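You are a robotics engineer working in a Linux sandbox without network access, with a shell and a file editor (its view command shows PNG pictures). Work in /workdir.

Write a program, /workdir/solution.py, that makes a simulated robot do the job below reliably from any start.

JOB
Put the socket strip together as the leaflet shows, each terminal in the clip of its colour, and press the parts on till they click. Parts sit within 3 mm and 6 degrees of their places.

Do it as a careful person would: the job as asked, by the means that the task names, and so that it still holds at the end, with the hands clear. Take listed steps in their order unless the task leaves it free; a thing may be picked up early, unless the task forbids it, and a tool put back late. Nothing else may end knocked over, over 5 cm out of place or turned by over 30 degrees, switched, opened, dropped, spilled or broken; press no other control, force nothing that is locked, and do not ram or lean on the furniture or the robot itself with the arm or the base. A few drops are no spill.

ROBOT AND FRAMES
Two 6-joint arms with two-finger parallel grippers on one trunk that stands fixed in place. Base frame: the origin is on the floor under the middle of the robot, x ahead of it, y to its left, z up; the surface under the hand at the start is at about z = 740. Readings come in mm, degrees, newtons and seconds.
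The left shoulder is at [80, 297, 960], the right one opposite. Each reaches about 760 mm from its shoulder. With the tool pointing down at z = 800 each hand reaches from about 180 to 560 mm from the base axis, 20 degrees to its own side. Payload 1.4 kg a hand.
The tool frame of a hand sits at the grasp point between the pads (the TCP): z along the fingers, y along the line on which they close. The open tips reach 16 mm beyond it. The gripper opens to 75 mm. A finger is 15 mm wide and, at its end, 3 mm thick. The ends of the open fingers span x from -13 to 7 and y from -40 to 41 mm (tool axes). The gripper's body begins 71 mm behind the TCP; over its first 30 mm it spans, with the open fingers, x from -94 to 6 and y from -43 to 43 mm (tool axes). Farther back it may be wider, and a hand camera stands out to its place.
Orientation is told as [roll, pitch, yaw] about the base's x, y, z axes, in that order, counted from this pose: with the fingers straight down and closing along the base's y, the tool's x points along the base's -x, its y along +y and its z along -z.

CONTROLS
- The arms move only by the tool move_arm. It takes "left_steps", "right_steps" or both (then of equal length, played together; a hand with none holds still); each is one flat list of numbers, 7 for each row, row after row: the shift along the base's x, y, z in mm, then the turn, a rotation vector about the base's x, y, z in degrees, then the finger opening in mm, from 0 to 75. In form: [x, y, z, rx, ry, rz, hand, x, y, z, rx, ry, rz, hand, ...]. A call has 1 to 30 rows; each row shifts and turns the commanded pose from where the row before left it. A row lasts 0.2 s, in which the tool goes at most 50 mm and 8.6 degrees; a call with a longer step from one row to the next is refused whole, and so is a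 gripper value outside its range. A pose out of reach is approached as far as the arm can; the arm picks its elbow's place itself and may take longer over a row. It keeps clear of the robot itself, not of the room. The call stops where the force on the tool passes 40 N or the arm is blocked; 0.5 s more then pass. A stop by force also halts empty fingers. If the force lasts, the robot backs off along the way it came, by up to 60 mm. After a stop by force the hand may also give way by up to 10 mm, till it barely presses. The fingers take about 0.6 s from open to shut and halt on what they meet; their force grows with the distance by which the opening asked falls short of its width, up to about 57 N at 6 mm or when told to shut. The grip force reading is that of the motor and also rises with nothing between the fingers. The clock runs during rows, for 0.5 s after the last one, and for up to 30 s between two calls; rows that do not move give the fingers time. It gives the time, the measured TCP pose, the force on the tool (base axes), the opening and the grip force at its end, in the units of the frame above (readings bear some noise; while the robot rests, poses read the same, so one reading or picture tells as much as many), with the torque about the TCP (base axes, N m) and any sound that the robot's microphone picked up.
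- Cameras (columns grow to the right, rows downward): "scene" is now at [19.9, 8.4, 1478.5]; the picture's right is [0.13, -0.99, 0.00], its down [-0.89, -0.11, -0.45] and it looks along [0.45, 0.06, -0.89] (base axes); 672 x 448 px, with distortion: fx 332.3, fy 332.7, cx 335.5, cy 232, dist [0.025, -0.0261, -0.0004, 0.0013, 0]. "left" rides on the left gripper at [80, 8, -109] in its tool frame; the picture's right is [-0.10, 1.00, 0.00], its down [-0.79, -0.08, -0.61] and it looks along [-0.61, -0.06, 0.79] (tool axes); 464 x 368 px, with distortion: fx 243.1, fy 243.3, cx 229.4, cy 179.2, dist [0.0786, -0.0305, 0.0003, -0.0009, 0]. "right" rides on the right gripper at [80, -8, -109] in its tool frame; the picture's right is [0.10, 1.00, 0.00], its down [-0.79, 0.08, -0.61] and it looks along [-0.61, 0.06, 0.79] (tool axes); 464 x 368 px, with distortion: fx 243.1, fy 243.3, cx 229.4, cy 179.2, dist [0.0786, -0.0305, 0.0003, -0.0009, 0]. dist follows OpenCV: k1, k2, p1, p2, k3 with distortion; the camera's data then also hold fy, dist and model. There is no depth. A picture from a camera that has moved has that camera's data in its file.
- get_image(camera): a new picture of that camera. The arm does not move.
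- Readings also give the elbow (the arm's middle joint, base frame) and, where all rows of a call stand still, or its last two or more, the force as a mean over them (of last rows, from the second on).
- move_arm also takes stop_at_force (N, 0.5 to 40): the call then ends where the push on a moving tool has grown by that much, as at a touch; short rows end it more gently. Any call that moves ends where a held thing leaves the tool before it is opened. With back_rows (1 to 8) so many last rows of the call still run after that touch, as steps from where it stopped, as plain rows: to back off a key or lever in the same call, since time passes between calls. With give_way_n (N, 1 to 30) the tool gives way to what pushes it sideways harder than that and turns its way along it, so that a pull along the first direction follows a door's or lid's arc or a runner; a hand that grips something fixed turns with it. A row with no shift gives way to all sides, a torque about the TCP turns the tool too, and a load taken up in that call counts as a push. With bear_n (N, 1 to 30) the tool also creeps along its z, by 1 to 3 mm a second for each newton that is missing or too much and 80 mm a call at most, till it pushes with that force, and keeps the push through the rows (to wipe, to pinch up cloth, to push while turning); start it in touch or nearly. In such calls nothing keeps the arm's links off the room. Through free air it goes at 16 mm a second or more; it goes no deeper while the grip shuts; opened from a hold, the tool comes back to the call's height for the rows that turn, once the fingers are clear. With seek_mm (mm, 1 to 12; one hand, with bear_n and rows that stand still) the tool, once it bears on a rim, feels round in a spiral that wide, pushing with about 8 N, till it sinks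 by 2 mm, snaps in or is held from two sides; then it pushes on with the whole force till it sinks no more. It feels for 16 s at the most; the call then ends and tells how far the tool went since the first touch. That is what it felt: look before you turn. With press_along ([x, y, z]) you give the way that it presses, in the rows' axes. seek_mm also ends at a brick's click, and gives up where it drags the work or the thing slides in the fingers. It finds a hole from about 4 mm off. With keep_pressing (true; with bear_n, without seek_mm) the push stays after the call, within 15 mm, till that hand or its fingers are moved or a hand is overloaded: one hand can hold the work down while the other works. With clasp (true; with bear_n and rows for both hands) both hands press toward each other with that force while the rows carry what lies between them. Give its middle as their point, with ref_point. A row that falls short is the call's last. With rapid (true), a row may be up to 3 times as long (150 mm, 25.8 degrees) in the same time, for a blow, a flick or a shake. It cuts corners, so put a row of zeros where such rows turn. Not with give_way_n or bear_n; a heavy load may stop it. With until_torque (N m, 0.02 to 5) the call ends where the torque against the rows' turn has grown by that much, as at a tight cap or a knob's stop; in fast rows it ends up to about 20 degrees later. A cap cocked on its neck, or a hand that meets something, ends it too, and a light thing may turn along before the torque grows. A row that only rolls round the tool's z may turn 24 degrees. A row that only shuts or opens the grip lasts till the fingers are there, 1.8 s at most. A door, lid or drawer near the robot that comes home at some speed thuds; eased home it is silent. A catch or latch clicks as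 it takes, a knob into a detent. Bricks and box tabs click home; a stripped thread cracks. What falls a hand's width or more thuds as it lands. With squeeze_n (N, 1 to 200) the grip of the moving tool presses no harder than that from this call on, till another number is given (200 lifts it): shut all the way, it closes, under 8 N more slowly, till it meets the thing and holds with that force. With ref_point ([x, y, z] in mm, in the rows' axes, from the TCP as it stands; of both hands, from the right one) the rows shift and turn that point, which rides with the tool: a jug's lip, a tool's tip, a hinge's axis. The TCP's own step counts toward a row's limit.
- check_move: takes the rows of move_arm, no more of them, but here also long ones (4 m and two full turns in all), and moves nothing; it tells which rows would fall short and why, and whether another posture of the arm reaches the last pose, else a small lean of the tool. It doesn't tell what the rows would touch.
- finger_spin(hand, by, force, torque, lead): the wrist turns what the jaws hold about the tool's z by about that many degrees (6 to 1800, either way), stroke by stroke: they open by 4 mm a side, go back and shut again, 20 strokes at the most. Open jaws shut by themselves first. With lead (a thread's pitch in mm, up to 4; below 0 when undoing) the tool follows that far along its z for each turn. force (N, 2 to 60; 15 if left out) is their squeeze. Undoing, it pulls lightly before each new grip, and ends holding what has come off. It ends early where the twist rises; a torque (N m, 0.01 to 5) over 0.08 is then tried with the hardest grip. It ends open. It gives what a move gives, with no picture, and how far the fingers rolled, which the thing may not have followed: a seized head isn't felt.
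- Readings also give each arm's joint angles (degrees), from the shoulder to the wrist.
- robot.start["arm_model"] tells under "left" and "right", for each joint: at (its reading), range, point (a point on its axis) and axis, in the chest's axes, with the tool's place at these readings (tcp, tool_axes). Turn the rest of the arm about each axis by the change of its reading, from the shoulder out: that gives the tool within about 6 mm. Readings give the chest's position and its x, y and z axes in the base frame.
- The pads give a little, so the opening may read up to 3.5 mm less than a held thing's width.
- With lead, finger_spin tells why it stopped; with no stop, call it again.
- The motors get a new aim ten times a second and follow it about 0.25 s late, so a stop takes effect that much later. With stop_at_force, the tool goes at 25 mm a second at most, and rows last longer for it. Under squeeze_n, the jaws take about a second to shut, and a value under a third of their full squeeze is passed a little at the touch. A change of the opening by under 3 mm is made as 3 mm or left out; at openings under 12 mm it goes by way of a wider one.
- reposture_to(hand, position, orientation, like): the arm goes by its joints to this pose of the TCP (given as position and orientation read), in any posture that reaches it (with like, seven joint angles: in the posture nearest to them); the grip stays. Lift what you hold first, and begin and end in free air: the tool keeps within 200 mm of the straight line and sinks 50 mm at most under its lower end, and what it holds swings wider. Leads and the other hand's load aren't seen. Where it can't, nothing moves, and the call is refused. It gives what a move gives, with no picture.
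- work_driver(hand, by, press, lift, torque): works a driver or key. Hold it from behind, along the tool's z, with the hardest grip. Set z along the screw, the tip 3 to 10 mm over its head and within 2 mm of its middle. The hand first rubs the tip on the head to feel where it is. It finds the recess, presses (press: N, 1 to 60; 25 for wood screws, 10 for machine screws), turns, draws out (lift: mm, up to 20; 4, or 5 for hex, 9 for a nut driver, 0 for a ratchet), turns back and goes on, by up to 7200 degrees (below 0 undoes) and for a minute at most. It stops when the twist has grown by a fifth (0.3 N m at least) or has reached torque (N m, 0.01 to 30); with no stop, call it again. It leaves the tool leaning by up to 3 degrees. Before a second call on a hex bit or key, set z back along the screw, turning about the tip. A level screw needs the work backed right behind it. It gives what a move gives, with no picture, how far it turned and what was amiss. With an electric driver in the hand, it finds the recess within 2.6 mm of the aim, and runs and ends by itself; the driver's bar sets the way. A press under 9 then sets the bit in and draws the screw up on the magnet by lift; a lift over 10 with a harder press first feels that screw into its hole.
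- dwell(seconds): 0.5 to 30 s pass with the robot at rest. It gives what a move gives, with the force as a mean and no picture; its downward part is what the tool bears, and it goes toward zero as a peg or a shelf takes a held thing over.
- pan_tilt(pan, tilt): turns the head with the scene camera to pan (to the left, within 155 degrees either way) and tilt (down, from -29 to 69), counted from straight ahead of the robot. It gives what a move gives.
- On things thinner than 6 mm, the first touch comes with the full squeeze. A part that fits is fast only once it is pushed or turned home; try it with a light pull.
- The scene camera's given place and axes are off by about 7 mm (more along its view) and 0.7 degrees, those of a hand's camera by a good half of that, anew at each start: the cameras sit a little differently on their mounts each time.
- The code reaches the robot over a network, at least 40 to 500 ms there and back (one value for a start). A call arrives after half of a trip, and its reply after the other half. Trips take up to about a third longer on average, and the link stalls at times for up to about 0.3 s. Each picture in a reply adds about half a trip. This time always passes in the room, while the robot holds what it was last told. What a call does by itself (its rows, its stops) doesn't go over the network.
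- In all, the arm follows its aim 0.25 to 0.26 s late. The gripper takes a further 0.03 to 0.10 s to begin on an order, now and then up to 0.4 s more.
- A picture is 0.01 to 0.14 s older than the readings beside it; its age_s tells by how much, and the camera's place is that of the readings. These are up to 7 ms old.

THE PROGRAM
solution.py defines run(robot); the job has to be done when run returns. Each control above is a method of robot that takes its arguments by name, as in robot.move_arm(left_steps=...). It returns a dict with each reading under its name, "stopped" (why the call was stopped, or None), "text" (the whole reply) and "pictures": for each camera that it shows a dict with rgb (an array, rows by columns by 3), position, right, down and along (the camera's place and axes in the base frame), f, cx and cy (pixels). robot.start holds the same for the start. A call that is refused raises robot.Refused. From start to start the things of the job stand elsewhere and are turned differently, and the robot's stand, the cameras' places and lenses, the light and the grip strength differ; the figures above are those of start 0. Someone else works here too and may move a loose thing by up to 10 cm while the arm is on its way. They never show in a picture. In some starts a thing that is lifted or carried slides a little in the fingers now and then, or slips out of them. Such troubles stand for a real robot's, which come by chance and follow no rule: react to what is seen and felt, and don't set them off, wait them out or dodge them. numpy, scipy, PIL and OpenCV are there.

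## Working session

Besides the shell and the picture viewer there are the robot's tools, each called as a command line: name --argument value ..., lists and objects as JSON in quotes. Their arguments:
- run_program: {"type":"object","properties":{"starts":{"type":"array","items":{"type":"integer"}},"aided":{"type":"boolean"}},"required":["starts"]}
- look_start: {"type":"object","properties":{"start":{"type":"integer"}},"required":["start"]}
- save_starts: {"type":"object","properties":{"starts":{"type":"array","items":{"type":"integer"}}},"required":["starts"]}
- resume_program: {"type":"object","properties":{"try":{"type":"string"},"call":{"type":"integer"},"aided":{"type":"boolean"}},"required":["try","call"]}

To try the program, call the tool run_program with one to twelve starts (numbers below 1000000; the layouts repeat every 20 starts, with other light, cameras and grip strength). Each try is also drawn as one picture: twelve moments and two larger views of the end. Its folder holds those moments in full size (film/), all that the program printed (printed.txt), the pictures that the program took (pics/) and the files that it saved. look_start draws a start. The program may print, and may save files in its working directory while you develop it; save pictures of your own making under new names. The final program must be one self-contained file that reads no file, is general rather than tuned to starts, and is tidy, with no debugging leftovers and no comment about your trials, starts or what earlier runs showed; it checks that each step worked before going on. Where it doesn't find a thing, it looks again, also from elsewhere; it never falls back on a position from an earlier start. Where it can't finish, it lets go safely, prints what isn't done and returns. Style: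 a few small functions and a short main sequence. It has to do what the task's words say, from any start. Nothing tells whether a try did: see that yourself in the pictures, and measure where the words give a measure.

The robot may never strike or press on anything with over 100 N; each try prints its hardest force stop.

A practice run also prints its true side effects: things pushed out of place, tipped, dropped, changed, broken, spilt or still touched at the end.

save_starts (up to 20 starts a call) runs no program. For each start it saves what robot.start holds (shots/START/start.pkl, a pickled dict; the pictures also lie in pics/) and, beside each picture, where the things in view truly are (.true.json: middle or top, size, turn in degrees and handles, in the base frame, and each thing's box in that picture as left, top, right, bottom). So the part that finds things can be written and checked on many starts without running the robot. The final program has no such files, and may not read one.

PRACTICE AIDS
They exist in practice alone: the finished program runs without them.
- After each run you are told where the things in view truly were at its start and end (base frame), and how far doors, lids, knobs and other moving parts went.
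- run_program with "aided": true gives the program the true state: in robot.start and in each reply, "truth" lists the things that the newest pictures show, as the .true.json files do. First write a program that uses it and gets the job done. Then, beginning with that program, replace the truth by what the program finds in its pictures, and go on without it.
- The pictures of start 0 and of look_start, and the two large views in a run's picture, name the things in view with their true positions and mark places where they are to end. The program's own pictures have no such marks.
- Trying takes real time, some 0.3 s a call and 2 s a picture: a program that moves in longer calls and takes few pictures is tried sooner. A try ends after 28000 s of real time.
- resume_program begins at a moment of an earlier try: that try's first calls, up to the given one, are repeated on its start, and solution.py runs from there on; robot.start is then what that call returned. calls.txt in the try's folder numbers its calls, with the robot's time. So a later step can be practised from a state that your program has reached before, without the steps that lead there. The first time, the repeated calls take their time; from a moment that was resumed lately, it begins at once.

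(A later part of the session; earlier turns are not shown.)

View /workdir/pics/m0.png

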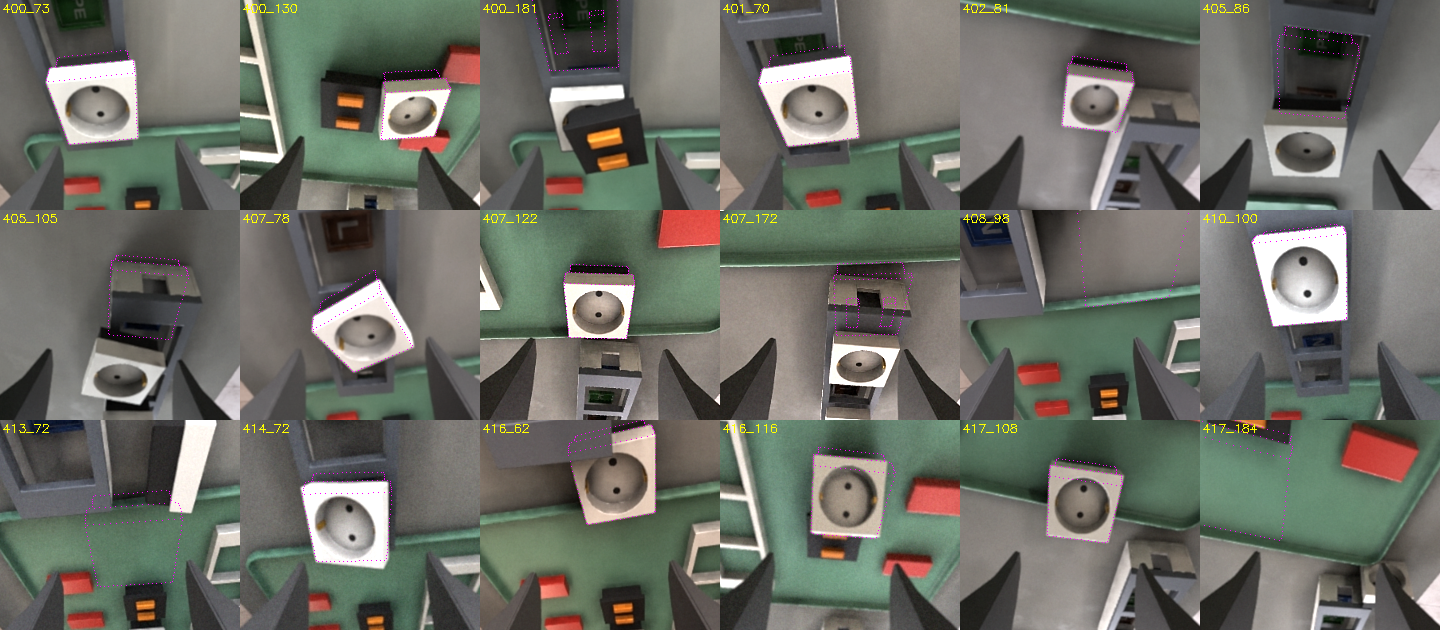

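```bash
cd /workdir && ls && ls dev | head -100 && wc -l src/*.py && md5sum solution.py dev/final_047.py && diff -ru dev/src_046 src | head -400
```

```text
dev
pics
runs
shots
solution.py
src
start0
alt1.py
base.py
build.sh
bx.py
calls.py
ck.py
d2.py
d3.py
d4.py
d5.py
d6.py
d7.py
dbg.py
dims.py
dr.py
dr2.py
drops.pkl
ds.py
dv.py
f2.py
final.py
final_047.py
fric.py
fs.py
fs2.py
fv.py
gt.py
hd.py
hm.py
holes.py
j2.py
jl.py
jq.py
kf.py
lay.py
ld.py
lg.py
lg.sh
lg2.py
lg3.py
lg4.py
lg5.py
lg6.py
lg7.py
lib.py
ln.py
lq.py
ls.py
lt.py
mont.py
mt.py
mv.py
p3.py
plan.py
plan2.py
reach.py
refit.py
reg.py
reg2.py
rim.py
rk.py
sc.py
sl.py
sm.py
sp.py
src_028
src_030
src_031
src_035
src_040
src_045
src_046
st.py
sub.py
sv.py
t1.py
tc.py
tp.py
tr.py
tv.py
v.py
v1.py
vg.py
vis.py
vr.py
x1.py
x10.py
x11.py
x12.py
x2.py
x3.py
x4.py
x5.py
x6.py
x7.py
x8.py
x9.py
   89 src/a_geometry.py
  114 src/b_shapes.py
  207 src/c_vision.py
  104 src/d_find.py
  179 src/e_arm.py
  125 src/f_look.py
  176 src/g_work.py
  214 src/h_main.py
 1208 total
7e6cea5b0f4a51892f59a0bf77245c5e  solution.py
a7cbba833ac3e4015df9d010b17fa025  dev/final_047.py
diff -ru dev/src_046/b_shapes.py src/b_shapes.py
--- dev/src_046/b_shapes.py	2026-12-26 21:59:44.527041360 +0000
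+++ src/b_shapes.py	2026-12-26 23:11:20.333652178 +0000
@@ -94,7 +94,7 @@
 class Thing:
     def __init__(self, kind, place=None):
         self.become(kind, place)
-        self.askew = False    # a frame that was dropped may lie on a rim or on the housing
+        self.askew = False    # a part that was dropped may lie on a rim or on another part
 
     def become(self, kind, place):
         self.kind, self.shape, self.pose = kind, kind.shape, place
diff -ru dev/src_046/e_arm.py src/e_arm.py
--- dev/src_046/e_arm.py	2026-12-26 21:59:44.526718314 +0000
+++ src/e_arm.py	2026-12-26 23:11:20.333511448 +0000
@@ -84,7 +84,7 @@
             count = int(max(norm(row[:3]) / 49, norm(row[3:]) / 8.5)) + 1
             rows += [row / count] * count
         rows += [np.zeros(6)] * rest
-        self.aim, self.parked, width = aims[-1] if aims else self.aim, False, self.width()
+        self.aim, self.parked, width, start = aims[-1] if aims else self.aim, False, self.width(), self.pose()
         for first in range(0, len(rows), 30):
             numbers = [float(number) for row in rows[first:first + 30] for number in (*row, self.opening)]
             self.reply = self.robot.move_arm(**{self.side + '_steps': numbers})
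@@ -102,9 +102,15 @@
             log('!! resync', self.aim - self.motors)
             self.aim = self.motors    # the robot has given up its aim
         if self.held and self.width() < width - 3:
-            thing, self.held = self.held, None
-            thing.pose, thing.askew = at_height(self.pose() @ self.in_hand, thing.pose[2, 3]), thing.kind.bar > 0
-            raise Mishap('it slipped out of the fingers')
+            self.lose(step(self.pose(), start)[:2])
+
+    def lose(self, back):
+        """Notes where the held thing fell: a little way back, since the arm takes time to stop."""
+        thing, self.held = self.held, None
+        place = flat(*unit(back) * min(norm(back), 55)) @ self.pose() @ self.in_hand
+        thing.pose = flat(*place[:2, 3], thing.pose[2, 3], yaw_of(place))
+        thing.askew = thing.kind not in (HOUSING, GROMMET, TOPPLED)
+        raise Mishap('it slipped out of the fingers')
 
     def follow(self, poses, touch=False):
         """Moves the tool through true poses, first taking up each joint's friction where it turns round."""
diff -ru dev/src_046/f_look.py src/f_look.py
--- dev/src_046/f_look.py	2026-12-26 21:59:44.526786869 +0000
+++ src/f_look.py	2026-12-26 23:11:20.334413409 +0000
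@@ -63,9 +63,11 @@
     if thing.shape.size[0] < 100:
         view = TopView(picture, arm.pose() @ arm.mount, thing.pose[:2, 3], np.full(2, thing.shape.size.max() / 2 + 70))
         turns = np.arange(-40, 50, 10) if thing.kind is SOCKET else np.arange(-90, 90, 10)
-        guesses = [view.search(thing.shape, thing.ground(), yaw_of(thing.pose) + some, view.under(thing, 25))[1]
-                   for some in turns.reshape(-1, 3)]
-    fits = [(compare(arm, picture, thing, at, 5, 5), at) for at in [thing.pose] + guesses if at is not None]
+        finds = [view.search(thing.shape, thing.ground(), yaw_of(thing.pose) + some, view.under(thing, 25))[1]
+                 for some in turns.reshape(-1, 3)]
+        guesses = [flat(*(view.eye - at[:3, 3]) * nearer) @ at for at in finds if at is not None
+                   for nearer in (np.arange(0, 0.3, 0.05) if thing.askew else [0])]
+    fits = [(compare(arm, picture, thing, at, 5, 5), at) for at in [thing.pose] + guesses]
     (x, _, scores), at = max(fits, key=lambda fit: fit[0][2][0])
     thing.pose = at @ pose(x[6:12])
     return scores[0]
@@ -82,6 +84,8 @@
         other = Thing(GROMMET if kind is TOPPLED else TOPPLED, thing.pose)
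         if locate(arm, picture, other) > max(score + 0.1, 0.6):
             thing.become(other.kind, other.pose)
+    if score <= FITS and not kind.bar:
+        thing.askew = False    # the scene camera has to look for it
     watch(arm, thing, 5, 5, picture=picture)
     if thing.kind is SOCKET:
         thing.pose = min((thing.pose, thing.pose @ flat(yaw=90)), key=lambda place: brightness(PIN_HOLES, place).sum())
diff -ru dev/src_046/g_work.py src/g_work.py
--- dev/src_046/g_work.py	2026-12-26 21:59:44.526846903 +0000
+++ src/g_work.py	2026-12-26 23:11:20.334356639 +0000
@@ -54,7 +54,7 @@
     arm.travel(at_height(thing.pose @ grasp, TRAVEL))
     sight(arm, thing)
     arm.opening = min(width + 15, WIDE)
-    arm.go(raised(thing.pose @ grasp, 24), 12)
+    arm.go(thing.pose @ flat(z=24) @ grasp, 12)
     watch(arm, thing, 2, 2)
     for _ in range(6):
         arm.go(thing.pose @ grasp, 6)
diff -ru dev/src_046/h_main.py src/h_main.py
--- dev/src_046/h_main.py	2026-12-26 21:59:44.526907467 +0000
+++ src/h_main.py	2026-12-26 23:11:20.334271369 +0000
@@ -24,6 +24,8 @@
         zones = [(trays[0], TRAY), (trays[1], TRAY), (grown(self.gap | self.trays, 40) & ~self.trays, TABLE)]
         open_cells = view.shown & (view.points[..., 0] < FAR)
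         for thing in [self.strip] + self.loose[::-1]:
+            if thing.askew and not thing.kind.bar:    # the hand looks for it where it fell
+                continue
             first, last = (-180, 180) if thing is self.strip else (-135, -45) if thing.kind is SOCKET else (-180, 0)
             yaws = range(first, last, 6 if thing.shape.size[0] > 100 else 15)
             finds = [view.search(thing.shape, ground, yaws, zone & open_cells)
@@ -53,13 +55,13 @@
         if not arm.calibrated:
             calibrate(arm, [part for part in self.found() if part.kind.bar] + [self.strip])
 
-    def spots(self, thing):
+    def spots(self, thing, room=22):
         """Flat, free places for a thing whose length lies along the base's y."""
         blocked = ~grown(self.trays | self.gap, 5 if thing is self.strip else 28)
         blocked |= grown(self.trays, 6) & grown(~self.trays, 10)
         for other in self.found() + [self.strip]:
             blocked |= self.view.under(other, 4) & (other is not thing)
-        free = ~grown(blocked, thing.shape.size[1] / 2 + 22, thing.shape.size[0] / 2 + 12)
+        free = ~grown(blocked, thing.shape.size[1] / 2 + room, thing.shape.size[0] / 2 + 12)
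         free &= ~self.trays | (thing is not self.strip)
         points = np.where(self.trays[..., None], self.view.points + [0, 0, TRAY_FLOOR - TABLE_TOP], self.view.points)
         return [flat(*point, -90) for point in points[::3, ::3][free[::3, ::3]]]
@@ -126,10 +128,13 @@
         taker = next((arm for arm in (giver, other) if reaches(arm, part.kind, self.strip.pose @ seat)), None)
         if taker is None:
             raise Mishap('no arm reaches its place')
-        spots = sorted(self.spots(part), key=lambda spot: max(self.farthest(spot, [giver, taker]), 380)
-                       + 0.1 * norm(step(spot, part.pose)[:2]))
-        if not self.move(part, spots, lambda spot: self.insertion(part.kind, spot, seat)):
-            self.move(part, spots, lambda spot: self.farthest(spot, [taker]) < self.farthest(part.pose, [taker]) - 15)
+        aims = (lambda spot: self.insertion(part.kind, spot, seat),
+                lambda spot: self.farthest(spot, [taker]) < self.farthest(part.pose, [taker]) - 15)
+        for room, suits in itertools.product((22, 12), aims):
+            spots = sorted(self.spots(part, room), key=lambda spot: max(self.farthest(spot, [giver, taker]), 380)
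+                           + 0.1 * norm(step(spot, part.pose)[:2]))
+            if self.move(part, spots, suits):
+                return
 
     def stand_up(self, part):
         """Sets a toppled grommet on its foot; where no hand can get behind it, it is first turned round."""
@@ -149,21 +154,24 @@
         def plans():
             return [(plan, part) for part in self.found(kind) if (plan := self.insertion(kind, part.pose, seat))]
 
+        def remoteness(part):
+            return -100 if part.askew else norm(step(part.pose, self.strip.pose)[:2]) / 100
+
         for part in self.found(TOPPLED):
             self.stand_up(part)
         if not self.found(kind):
             raise Mishap('it is not in sight')
-        if self.found(kind)[0].askew:
+        if kind.bar and self.found(kind)[0].askew:
             self.relay(self.found(kind)[0], seat)
         if not (plans() and self.handy(self.strip.pose)):
             self.bring_housing()
         for _ in range(3):
             if not plans():
-                self.relay(min(self.found(kind), key=lambda part: norm(step(part.pose, self.strip.pose)[:2])), seat)
+                self.relay(min(self.found(kind), key=remoteness), seat)
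         if not plans():
             raise Mishap('no arm can bring it to its place')
-        (cost, arm, grasp, width, end), part = min(plans(), key=lambda item: item[0][0])
-        log('=== fit', kind.name, arm.side, cost, angles_of(part.pose @ grasp), angles_of(end @ grasp))
+        (_, arm, grasp, width, end), part = min(plans(), key=lambda item: item[0][0] + remoteness(item[1]))
+        log('=== fit', kind.name, arm.side, 0, angles_of(part.pose @ grasp), angles_of(end @ grasp))
         seat = inv(self.strip.pose) @ end
         self.use(arm)
         pick(arm, part, grasp, width)
```

```bash
cd /workdir && cat src/a_geometry.py src/b_shapes.py src/c_vision.py
```

```text
"""Assembles the socket strip.

Every part is a model of boxes that is fitted to the edges in the pictures. The
fits also correct the arms' readings, so each grasp and each insertion is aimed by sight.
Lengths are in mm, angles in degrees, poses are 4 x 4 matrices.
"""
import itertools
from contextlib import suppress

import cv2
import numpy as np
from numpy.linalg import inv, norm
from scipy.signal import fftconvolve
from scipy.spatial.transform import Rotation


class Mishap(Exception):
    """A step did not work; the robot looks again and starts that step anew."""


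class Turned(Mishap):
    """A part lies at another angle than the plan took for granted."""


# ---------------------------------------------------------------- poses

DOWN = np.diag([-1.0, 1.0, -1.0, 1.0])


def pose(vector):
    """The pose of a shift followed by a rotation vector."""
    T = np.eye(4)
    T[:3, :3] = cv2.Rodrigues(np.radians(np.array(vector[3:], float)))[0]
    T[:3, 3] = vector[:3]
    return T


def flat(x=0, y=0, z=0, yaw=0):
    return pose([x, y, z, 0, 0, yaw])


def raised(T, height):
    return flat(z=height) @ T


def at_height(T, height):
    return raised(T, height - T[2, 3])


def hand_pose(place, lean):
    """The tool at a place, its fingers leaning forward along the place's x."""
    return place @ pose([0, 0, 0, 0, -lean, 0]) @ DOWN


def turn_of(T):
    return Rotation.from_matrix(T[:3, :3]).as_rotvec(degrees=True)


def yaw_of(T):
    return np.degrees(np.arctan2(-T[0, 1], T[1, 1]))


def wrap(angle, period=360):
    return (angle + period / 2) % period - period / 2


def step(start, end):
    """The shift and the turn, in the base's axes, that lead from one pose to another."""
    return np.r_[end[:3, 3] - start[:3, 3], turn_of(end @ inv(start))]


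def apply(T, points):
    return points @ T[:3, :3].T + T[:3, 3]


def unit(vectors):
    return vectors / (norm(vectors, axis=-1, keepdims=True) + 1e-9)


def pose_from_angles(position, angles):
    T = flat(*position)
    T[:3, :3] = Rotation.from_euler('xyz', angles, degrees=True).as_matrix()
    return T @ DOWN


def angles_of(T):
    return Rotation.from_matrix((T @ DOWN)[:3, :3]).as_euler('xyz', degrees=True)


# ---------------------------------------------------------------- the parts' shapes
# A shape's x runs along the strip, and its origin is the middle of its underside.

WHITE, BLACK, GREY, SHADED = (240, 237, 230), (35, 35, 38), (110, 112, 128), (110, 106, 100)
RED, ORANGE = (190, 45, 40), (240, 140, 50)
BROWN, GREEN, BLUE = (130, 75, 45), (75, 135, 50), (60, 95, 175)
TABLE, TRAY, EITHER = (110, 108, 105), (78, 110, 92), (100, 109, 101)
CLIPS = {BROWN: -50, GREEN: 0, BLUE: 50}
TABLE_TOP, TRAY_FLOOR = 740, 744


class Shape:
    """Coloured boxes, with points along their edges."""

    def __init__(self, boxes):
        self.boxes = np.array(boxes, np.float32).reshape(-1, 3, 3)
        points, along = [], []
        for (low, high, _), axis, u, v in itertools.product(self.boxes, range(3), (0, 1), (0, 1)):
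            count = max(1, int(round((high - low)[axis] ** 0.8 / 1.3)))
            for t in (np.arange(count) + 0.5) / count:
                points.append(low + np.roll([t, u, v], axis) * (high - low))
                along.append(np.eye(3)[axis])
        self.points, self.along = np.array(points), np.array(along)
        self.size = self.boxes[:, 1].max(0) - self.boxes[:, 0].min(0)


def box(x, y, length, width, bottom, top, colour):
    return [[(x - length / 2, y - width / 2, bottom), (x + length / 2, y + width / 2, top), colour]]


def pair(x, y, *rest):
    return box(x, y, *rest) + box(-x, -y, *rest)


def housing_boxes():
    boxes = box(0, 0, 184, 53, 0, 3, SHADED) + pair(0, 28, 190, 3, 0, 38, WHITE) + pair(93.5, 0, 3, 18, 0, 16, WHITE)
    boxes += pair(93.5, 17.75, 3, 17.5, 0, 38, WHITE) + pair(93.5, -17.75, 3, 17.5, 0, 38, WHITE)
    for colour, x in CLIPS.items():
        dim = 0.7 * np.array(colour)
        boxes += box(x, 0, 18.8, 28.8, 0, 3.3, dim)
        for side in (-1, 1):
            boxes += box(x, side * 15.35, 22.6, 1.9, 3, 8.5, dim) + box(x + side * 10.35, 0, 1.9, 28.8, 3, 8.5, dim)
    return boxes


def ladder(window, bottom, top, colour):
    """A frame with three square windows."""
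    rail, end = 29.5 - window / 2, 41 - window / 2
    return (pair(0, 29.5 - rail / 2, 190, rail, bottom, top, colour)
            + pair(27, 0, 54 - window, window, bottom, top, colour)
            + pair(95 - end / 2, 0, end, window, bottom, top, colour))


class Kind:
    """A kind of thing: its shape, how it is held and where it goes."""

    def __init__(self, name, boxes, hold, seats=(), height=0, lead_in=0, tilt=(4, 4), push=20, turn=0, bar=0):
        self.name, self.shape = name, Shape(boxes)
        self.hold, self.turn, self.bar = hold, turn, bar    # the pads' height, their turn, a frame's crossbar
        self.seats = [flat(x, 0, height) for x in seats]
        self.lead_in = lead_in        # how far above its seat it lands when it misses
        self.tilt = np.array(tilt)    # its slant along and across the strip as it lands; below 0 if it goes over a peg
        self.push = push              # the most newtons that it is pressed with while it is held


HOUSING = Kind('housing', housing_boxes(), 28)
TERMINALS = [Kind(name + ' terminal', box(0, 0, 18, 28, 0, 16.3, colour), 14.5, [CLIPS[colour]], 4, 4.5, (7, 4.5))
             for name, colour in (('brown', BROWN), ('green', GREEN), ('blue', BLUE))]
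GROMMET = Kind('grommet', box(0, 0, 4, 17.2, 3, 24, BLACK) + pair(4, 0, 4, 26, 1.8, 24, BLACK),
               18, [-93.5, 93.5], 14, 22, (-12, 10), push=10, turn=90)
CARRIER = Kind('carrier', ladder(44, 6, 14, GREY) + pair(0, 24.6, 168, 3, 0, 6, GREY),
               16, [0], 32, 6, (1, 4), push=25, bar=10)
SOCKET = Kind('socket', box(0, 0, 43.2, 43.2, 0, 16, BLACK) + box(0, 0, 48, 48, 16, 30, WHITE), 25, [-54, 54], 30, 16)
SWITCH = Kind('switch', box(0, 0, 43.2, 43.2, 0, 16, BLACK) + box(0, 0, 48, 48, 16, 21, BLACK)
              + pair(12, 0, 8, 20, 21, 27, ORANGE), 23, [0], 30, 16, push=10)
ROCKER = Kind('rocker', box(0, 0, 22.2, 46.5, 0.35, 11.55, RED), 11, [-12, 12], 51, 6, (-9, -5))
COVER = Kind('cover', ladder(49, 0, 12, WHITE), 11, [0], 46, 14.5, (-3, -4), push=25, bar=5)
LEAFLET = TERMINALS + [GROMMET, CARRIER, SOCKET, SWITCH, ROCKER, COVER]

# A grommet that lies on its face, with its foot toward x, and how it is set down so that it rocks upright.
TOPPLED = Kind('toppled grommet', box(0, 0, 23, 26, 0, 4, BLACK) + box(0, 0, 20, 17.2, 4, 8, BLACK)
               + box(0, 0, 23, 26, 8, 12, BLACK), 11)
STANDING = pose([-6, 0, 11.5, 0, 80, 0])

# What shows how a square part is turned: a socket's holes, and the groove that a grommet has on all sides but its top.
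PIN_HOLES = np.array([[(x, y, 17.7) for x in (-10.5, -9.5, -8.5, 8.5, 9.5, 10.5)] for y in (-1, 0, 1)])
GROOVE = np.array([[(-11.5, y, z) for y in range(-6, 7, 2)] for z in (3, 9, 5, 6, 7)])

# The housing as it looks once the carrier shades its inside.
CLOSED = Shape(box(0, 0, 190, 59, 0, 38, WHITE) + pair(93.5, 0, 12, 26, 14, 38, BLACK)
               + ladder(44, 38, 46, GREY) + box(0, 0, 153, 45, 38, 45.5, BLACK))


class Thing:
    def __init__(self, kind, place=None):
        self.become(kind, place)
        self.askew = False    # a part that was dropped may lie on a rim or on another part

    def become(self, kind, place):
        self.kind, self.shape, self.pose = kind, kind.shape, place

    def ground(self):
        return EITHER if self.askew else TRAY if self.pose[2, 3] > TABLE_TOP + 2 else TABLE

    def guesses(self, *spread):
        """Poses round the supposed one."""
        return [self.pose @ pose(x) for x in np.random.default_rng().normal(size=(24, 6)) * spread]

    def add(self, kind, seat):
        boxes = kind.shape.boxes.copy()
        boxes[:, :2] += seat[:3, 3]
        self.shape = CLOSED if kind is CARRIER else Shape(np.vstack([self.shape.boxes, boxes]))


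# ---------------------------------------------------------------- fitting shapes to pictures

FITS = 0.48    # the share of a shape's edges that a picture has to show


class Picture:
    def __init__(self, data):
        self.data = data
        self.rgb = data['rgb'].astype(np.float32)
        steps = np.diff(cv2.blur(self.rgb, (1, 5)), axis=1)
        self.grain = 0.5 + 2.5 * np.median(abs(steps.mean(2)))
        self.mask = np.zeros(self.rgb.shape[:2], np.uint8)
        self.pose = flat(*data['position'])
        axes = np.array([data['right'], data['down'], data['along']]).T
        self.pose[:3, :3] = Rotation.from_matrix(axes).as_matrix()

    def project(self, points):
        """The pixels of points that are given in the camera's frame."""
        k1, k2, p1, p2, k3 = self.data['dist']
        depth = np.maximum(points[..., 2], 1)
        x, y = points[..., 0] / depth, points[..., 1] / depth
        r = np.minimum(x * x + y * y, 2.5)
        gain = 1 + r * (k1 + r * (k2 + r * k3))
        u = x * gain + 2 * p1 * x * y + p2 * (r + 2 * x * x)
        v = y * gain + 2 * p2 * x * y + p1 * (r + 2 * y * y)
        return np.stack([self.data['cx'] + self.data['f'] * u, self.data['cy'] + self.data['fy'] * v], -1)

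    def shows(self, pixels):
        column, row = pixels.round().astype(int).T
        height, width = self.mask.shape
        inside = (column > 3) & (column < width - 4) & (row > 3) & (row < height - 4)
        inside[inside] = self.mask[row[inside], column[inside]] == 0
        return inside

    def normals(self, points, along):
        """Which way is across each edge in the picture, and how long a millimetre of it looks."""
        tangent = self.project(points + along) - self.project(points)
        return unit(tangent[:, ::-1] * [-1, 1]), norm(tangent, axis=1)


def sample(image, pixels, how=cv2.INTER_LINEAR):
    return cv2.remap(image, pixels.astype(np.float32), None, how, borderMode=cv2.BORDER_REPLICATE)


def cast(rays, shapes, poses, ground):
    """Depth, colour and face (0 to 2, or 3 for the ground) that rays from the camera meet."""
    depth, colour, face = np.full(len(rays), 9.0), np.tile(ground, (len(rays), 1)) * 1.0, np.full(len(rays), 3)
    for shape, T in zip(shapes, poses):
        slope = (1 / (rays @ T[:3, :3] + 1e-7)).T.astype(np.float32)
        ends = (shape.boxes[:, :2] - inv(T)[:3, 3].astype(np.float32))[..., None] * slope
        enter, leave = np.minimum(ends[:, 0], ends[:, 1]), np.maximum(ends[:, 0], ends[:, 1]).min(1)
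        reach = enter.max(1)
        reach[(reach > leave) | (reach < 0)] = 9
        hit = np.flatnonzero(reach.min(0) < depth)
        nearest = reach.argmin(0)[hit]
        depth[hit], colour[hit] = reach[nearest, hit], shape.boxes[nearest, 2]
        face[hit] = enter[nearest, :, hit].argmax(1)
    return depth, colour, face


def contrast(colours, faces):
    """The change of colour across edges that holds in any light; zero where there is none."""
    least, most = np.array([0.25, 0.25, 0.8, 0.6])[faces], np.array([0.85, 0.85, 1.3, 1.3])[faces]
    level, hue = norm(colours, axis=2), unit(colours)
    brighter = np.maximum(level * least - (level * most)[::-1], 0)
    change = (hue[0] - hue[1]) * (level * (least + most) / 2).mean(0)[:, None]
    change += (brighter[0] - brighter[1])[:, None] * unit(hue.sum(0))
    return unit(change) * (norm(change, axis=1) > 12)[:, None]


def shape_edges(picture, shapes, poses, ground):
    """The edge points in sight: their numbers, normals, changes of colour and weights."""
    points = np.vstack([apply(T, shape.points) for shape, T in zip(shapes, poses)])
    along = np.vstack([shape.along @ T[:3, :3].T for shape, T in zip(shapes, poses)])
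    index = np.flatnonzero(picture.shows(picture.project(points)) & (points[:, 2] > 0.6 * norm(points, axis=1)))
    points, along = points[index], along[index]
    aside = 0.3 * unit(np.cross(points, along))
    depths, colours, faces = map(np.array, zip(*(cast(points + s * aside, shapes, poses, ground) for s in (1, -1))))
    gap = (depths - 1) * norm(points, axis=1)
    real = (colours[0] != colours[1]).any(1) | (faces[0] != faces[1]) | (abs(gap[0] - gap[1]) > 3)
    keep = real & (gap.min(0) > -1.5)
    normal, length = picture.normals(points, along)
    return index[keep], normal[keep], contrast(colours, faces)[keep], np.minimum(length, 1)[keep]


def find_edges(picture, pixels, normal, change, reach):
    """How far along its normal each edge lies from its pixel, and how clear it is."""
    offsets = np.arange(-reach - 1, reach + 1.1, 0.5)
    line = pixels[:, None] + normal[:, None] * offsets[:, None]
    tangent = (normal[:, ::-1] * [1, -1])[:, None]
    profile = sum(sample(picture.rgb, line + k * tangent, cv2.INTER_CUBIC) for k in range(-2, 3)) / 5
    slope, known = profile[:, 2:] - profile[:, :-2], change.any(1)
    strength = np.where(known[:, None], (slope * change[:, None]).sum(2), norm(slope, axis=2) * (reach <= 2))
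    before, at, after, offsets = strength[:, :-2], strength[:, 1:-1], strength[:, 2:], offsets[2:-2]
    merit = at * (at >= before) * (at > after) * np.exp(-(offsets / reach) ** 2)
    best = np.arange(len(merit)), merit.argmax(1)
    fraction = 0.25 * (before - after)[best] / np.minimum((before - 2 * at + after)[best], -1e-3)
    grain = picture.grain * np.where(known, np.hypot(change.sum(1) / 1.8, 0.3), 1)
    clarity = np.clip((at[best] / grain - 0.8) / 4, 0, 1) * (merit[best] > 0) * np.where(known, 1, 0.3)
    return offsets[best[1]] + np.clip(fraction, -0.5, 0.5), clarity


def linearise(picture, points_at, x, index):
    """The pixels of some edge points, and how they move with each unknown."""
    pixels = picture.project(points_at(x)[index])
    moved = [picture.project(points_at(x + 0.01 * e)[index]) for e in np.eye(len(x))]
    return pixels, (np.stack(moved, -1) - pixels[..., None]) / 0.01


def rough_search(picture, points_at, edges_at, cov):
    """Tries many values of the unknowns, ever closer round the best ones."""
    random, root = np.random.default_rng(0), np.linalg.cholesky(cov)
    best = np.zeros((1, len(cov)))
    for count, spread, width in ((3000, 1, 3), (1000, 0.4, 2.5), (700, 0.2, 2), (700, 0.08, 1.2)):
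        index, normal, change, _ = edges_at(best[0])
        use = random.permutation(np.flatnonzero(change.any(1)))[:150]
        if len(use) < 5:
            break
        pixels, slopes = linearise(picture, points_at, best[0], index[use])
        trials = best[np.arange(count) % len(best)] + spread * random.normal(size=(count, len(cov))) @ root.T
        pixels = pixels + np.tensordot(trials - best[0], slopes, (1, 2))
        image = cv2.GaussianBlur(picture.rgb, (0, 0), width / 2.5)
        across = sample(image, pixels + width * normal[use]) - sample(image, pixels - width * normal[use])
        merit = np.tanh(np.einsum('tpc,pc->tp', across, change[use]) / 40).mean(1)
        merit -= 0.002 * (np.linalg.solve(root, trials.T) ** 2).sum(0)
        best = trials[np.argsort(-merit)[:int(12 * spread) + 1]]
    return best[0]


def align(picture, points_at, edges_at, cov, rough=True):
    """Fits unknowns of mean zero and covariance cov, so that points_at(x) lies on the picture's edges.

    Returns the unknowns, their new covariance, and for each edge point the weight
    with which it was expected and with which it was found.
    """
    x = rough_search(picture, points_at, edges_at, cov) if rough else np.zeros(len(cov))
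    prior = information = inv(cov)
    expected, found = np.zeros((2, len(points_at(x))))
    for reach in (5, 3, 2, 1.5):
        index, normal, change, weight = edges_at(x)
        if len(index) < 5:
            return x, cov, expected, found
        pixels, slopes = linearise(picture, points_at, x, index)
        offset, clarity = find_edges(picture, pixels, normal, change, reach)
        slopes, move = np.einsum('pk,pkx->px', normal, slopes), np.zeros(len(x))
        for _ in range(5):
            trust = weight * clarity / (1 + ((offset - slopes @ move) * 3 / reach) ** 2)
            information = prior + slopes.T @ (slopes * trust[:, None])
            move = np.linalg.solve(information, slopes.T @ (trust * offset) - prior @ x)
        x = x + move
    expected[index] = weight * np.where(change.any(1), 1, 0.5)
    found[index] = expected[index] * (clarity > 0.2) * (abs(offset - slopes @ move) < 0.8)
    return x, inv(information), expected, found


def fit_shapes(picture, shapes, poses_at, cov, ground, rough=True):
    """Fits shapes whose poses in the camera's frame are poses_at(x); also tells how well each fits."""
    def points_at(x):
        return np.vstack([apply(T, shape.points) for shape, T in zip(shapes, poses_at(x))])

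    def edges_at(x):
        return shape_edges(picture, shapes, poses_at(x), ground)

    x, cov, expected, found = align(picture, points_at, edges_at, cov, rough)
    starts = np.cumsum([0] + [len(shape.points) for shape in shapes[:-1]])
    return x, cov, np.add.reduceat(found, starts), np.add.reduceat(expected, starts)


# Corners of a finger in the tool's frame, with y counted outward from its pad.
FINGER = np.array([[6.3, 2.5, 14], [7.5, 6.5, -14.2], [7.55, 18.3, -42.9],
                   [6.3, 0, 14], [-7.7, 0, 14], [-37.6, 0.7, -25.1], [7.5, 0, -52], [7.5, 28, -52], [-60, 10, -52]])


def finger_corners(side, opening):
    return (FINGER + [0, opening / 2, 0]) * [1, side, 1]


def mask_gripper(picture, mount, opening):
    picture.mask[270:] = 1
    for side in (-1, 1):
        outline = picture.project(apply(inv(mount), finger_corners(side, opening)))
        cv2.fillConvexPoly(picture.mask, cv2.convexHull(outline.round().astype(np.int32)), 1)
    picture.mask = cv2.dilate(picture.mask, np.ones((7, 7), np.uint8))


def fit_mount(picture, mount, opening):
    """The camera's true pose in the tool's frame, from the outline of the open fingers."""
    points, along, outward = [], [], []
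    for side, (a, b, count, out) in itertools.product((-1, 1), ((0, 1, 10, 1), (1, 2, 16, 1), (3, 4, 6, -1),
                                                                (4, 5, 14, -1), (3, 0, 3, 0))):
        corners = finger_corners(side, opening)
        points += list(np.linspace(corners[a], corners[b], count + 2)[1:-1])
        along += [unit(corners[b] - corners[a])] * count
        outward += [(0, side * out, out == 0)] * count

    def points_at(x, shift=0):
        return apply(inv(mount @ pose(x)), np.array(points) + shift)

    def edges_at(x):
        normal, _ = picture.normals(points_at(x), points_at(x, along) - points_at(x))
        way = np.sign(((picture.project(points_at(x, outward)) - picture.project(points_at(x))) * normal).sum(1))
        return np.arange(len(way)), normal * way[:, None], unit(np.ones((len(way), 3))), np.full(len(way), 4.0)

    x, _, expected, found = align(picture, points_at, edges_at, np.diag([4, 4, 6, 0.3, 0.3, 0.3]) ** 2)
    return mount @ pose(x), found.sum() / expected.sum()
```

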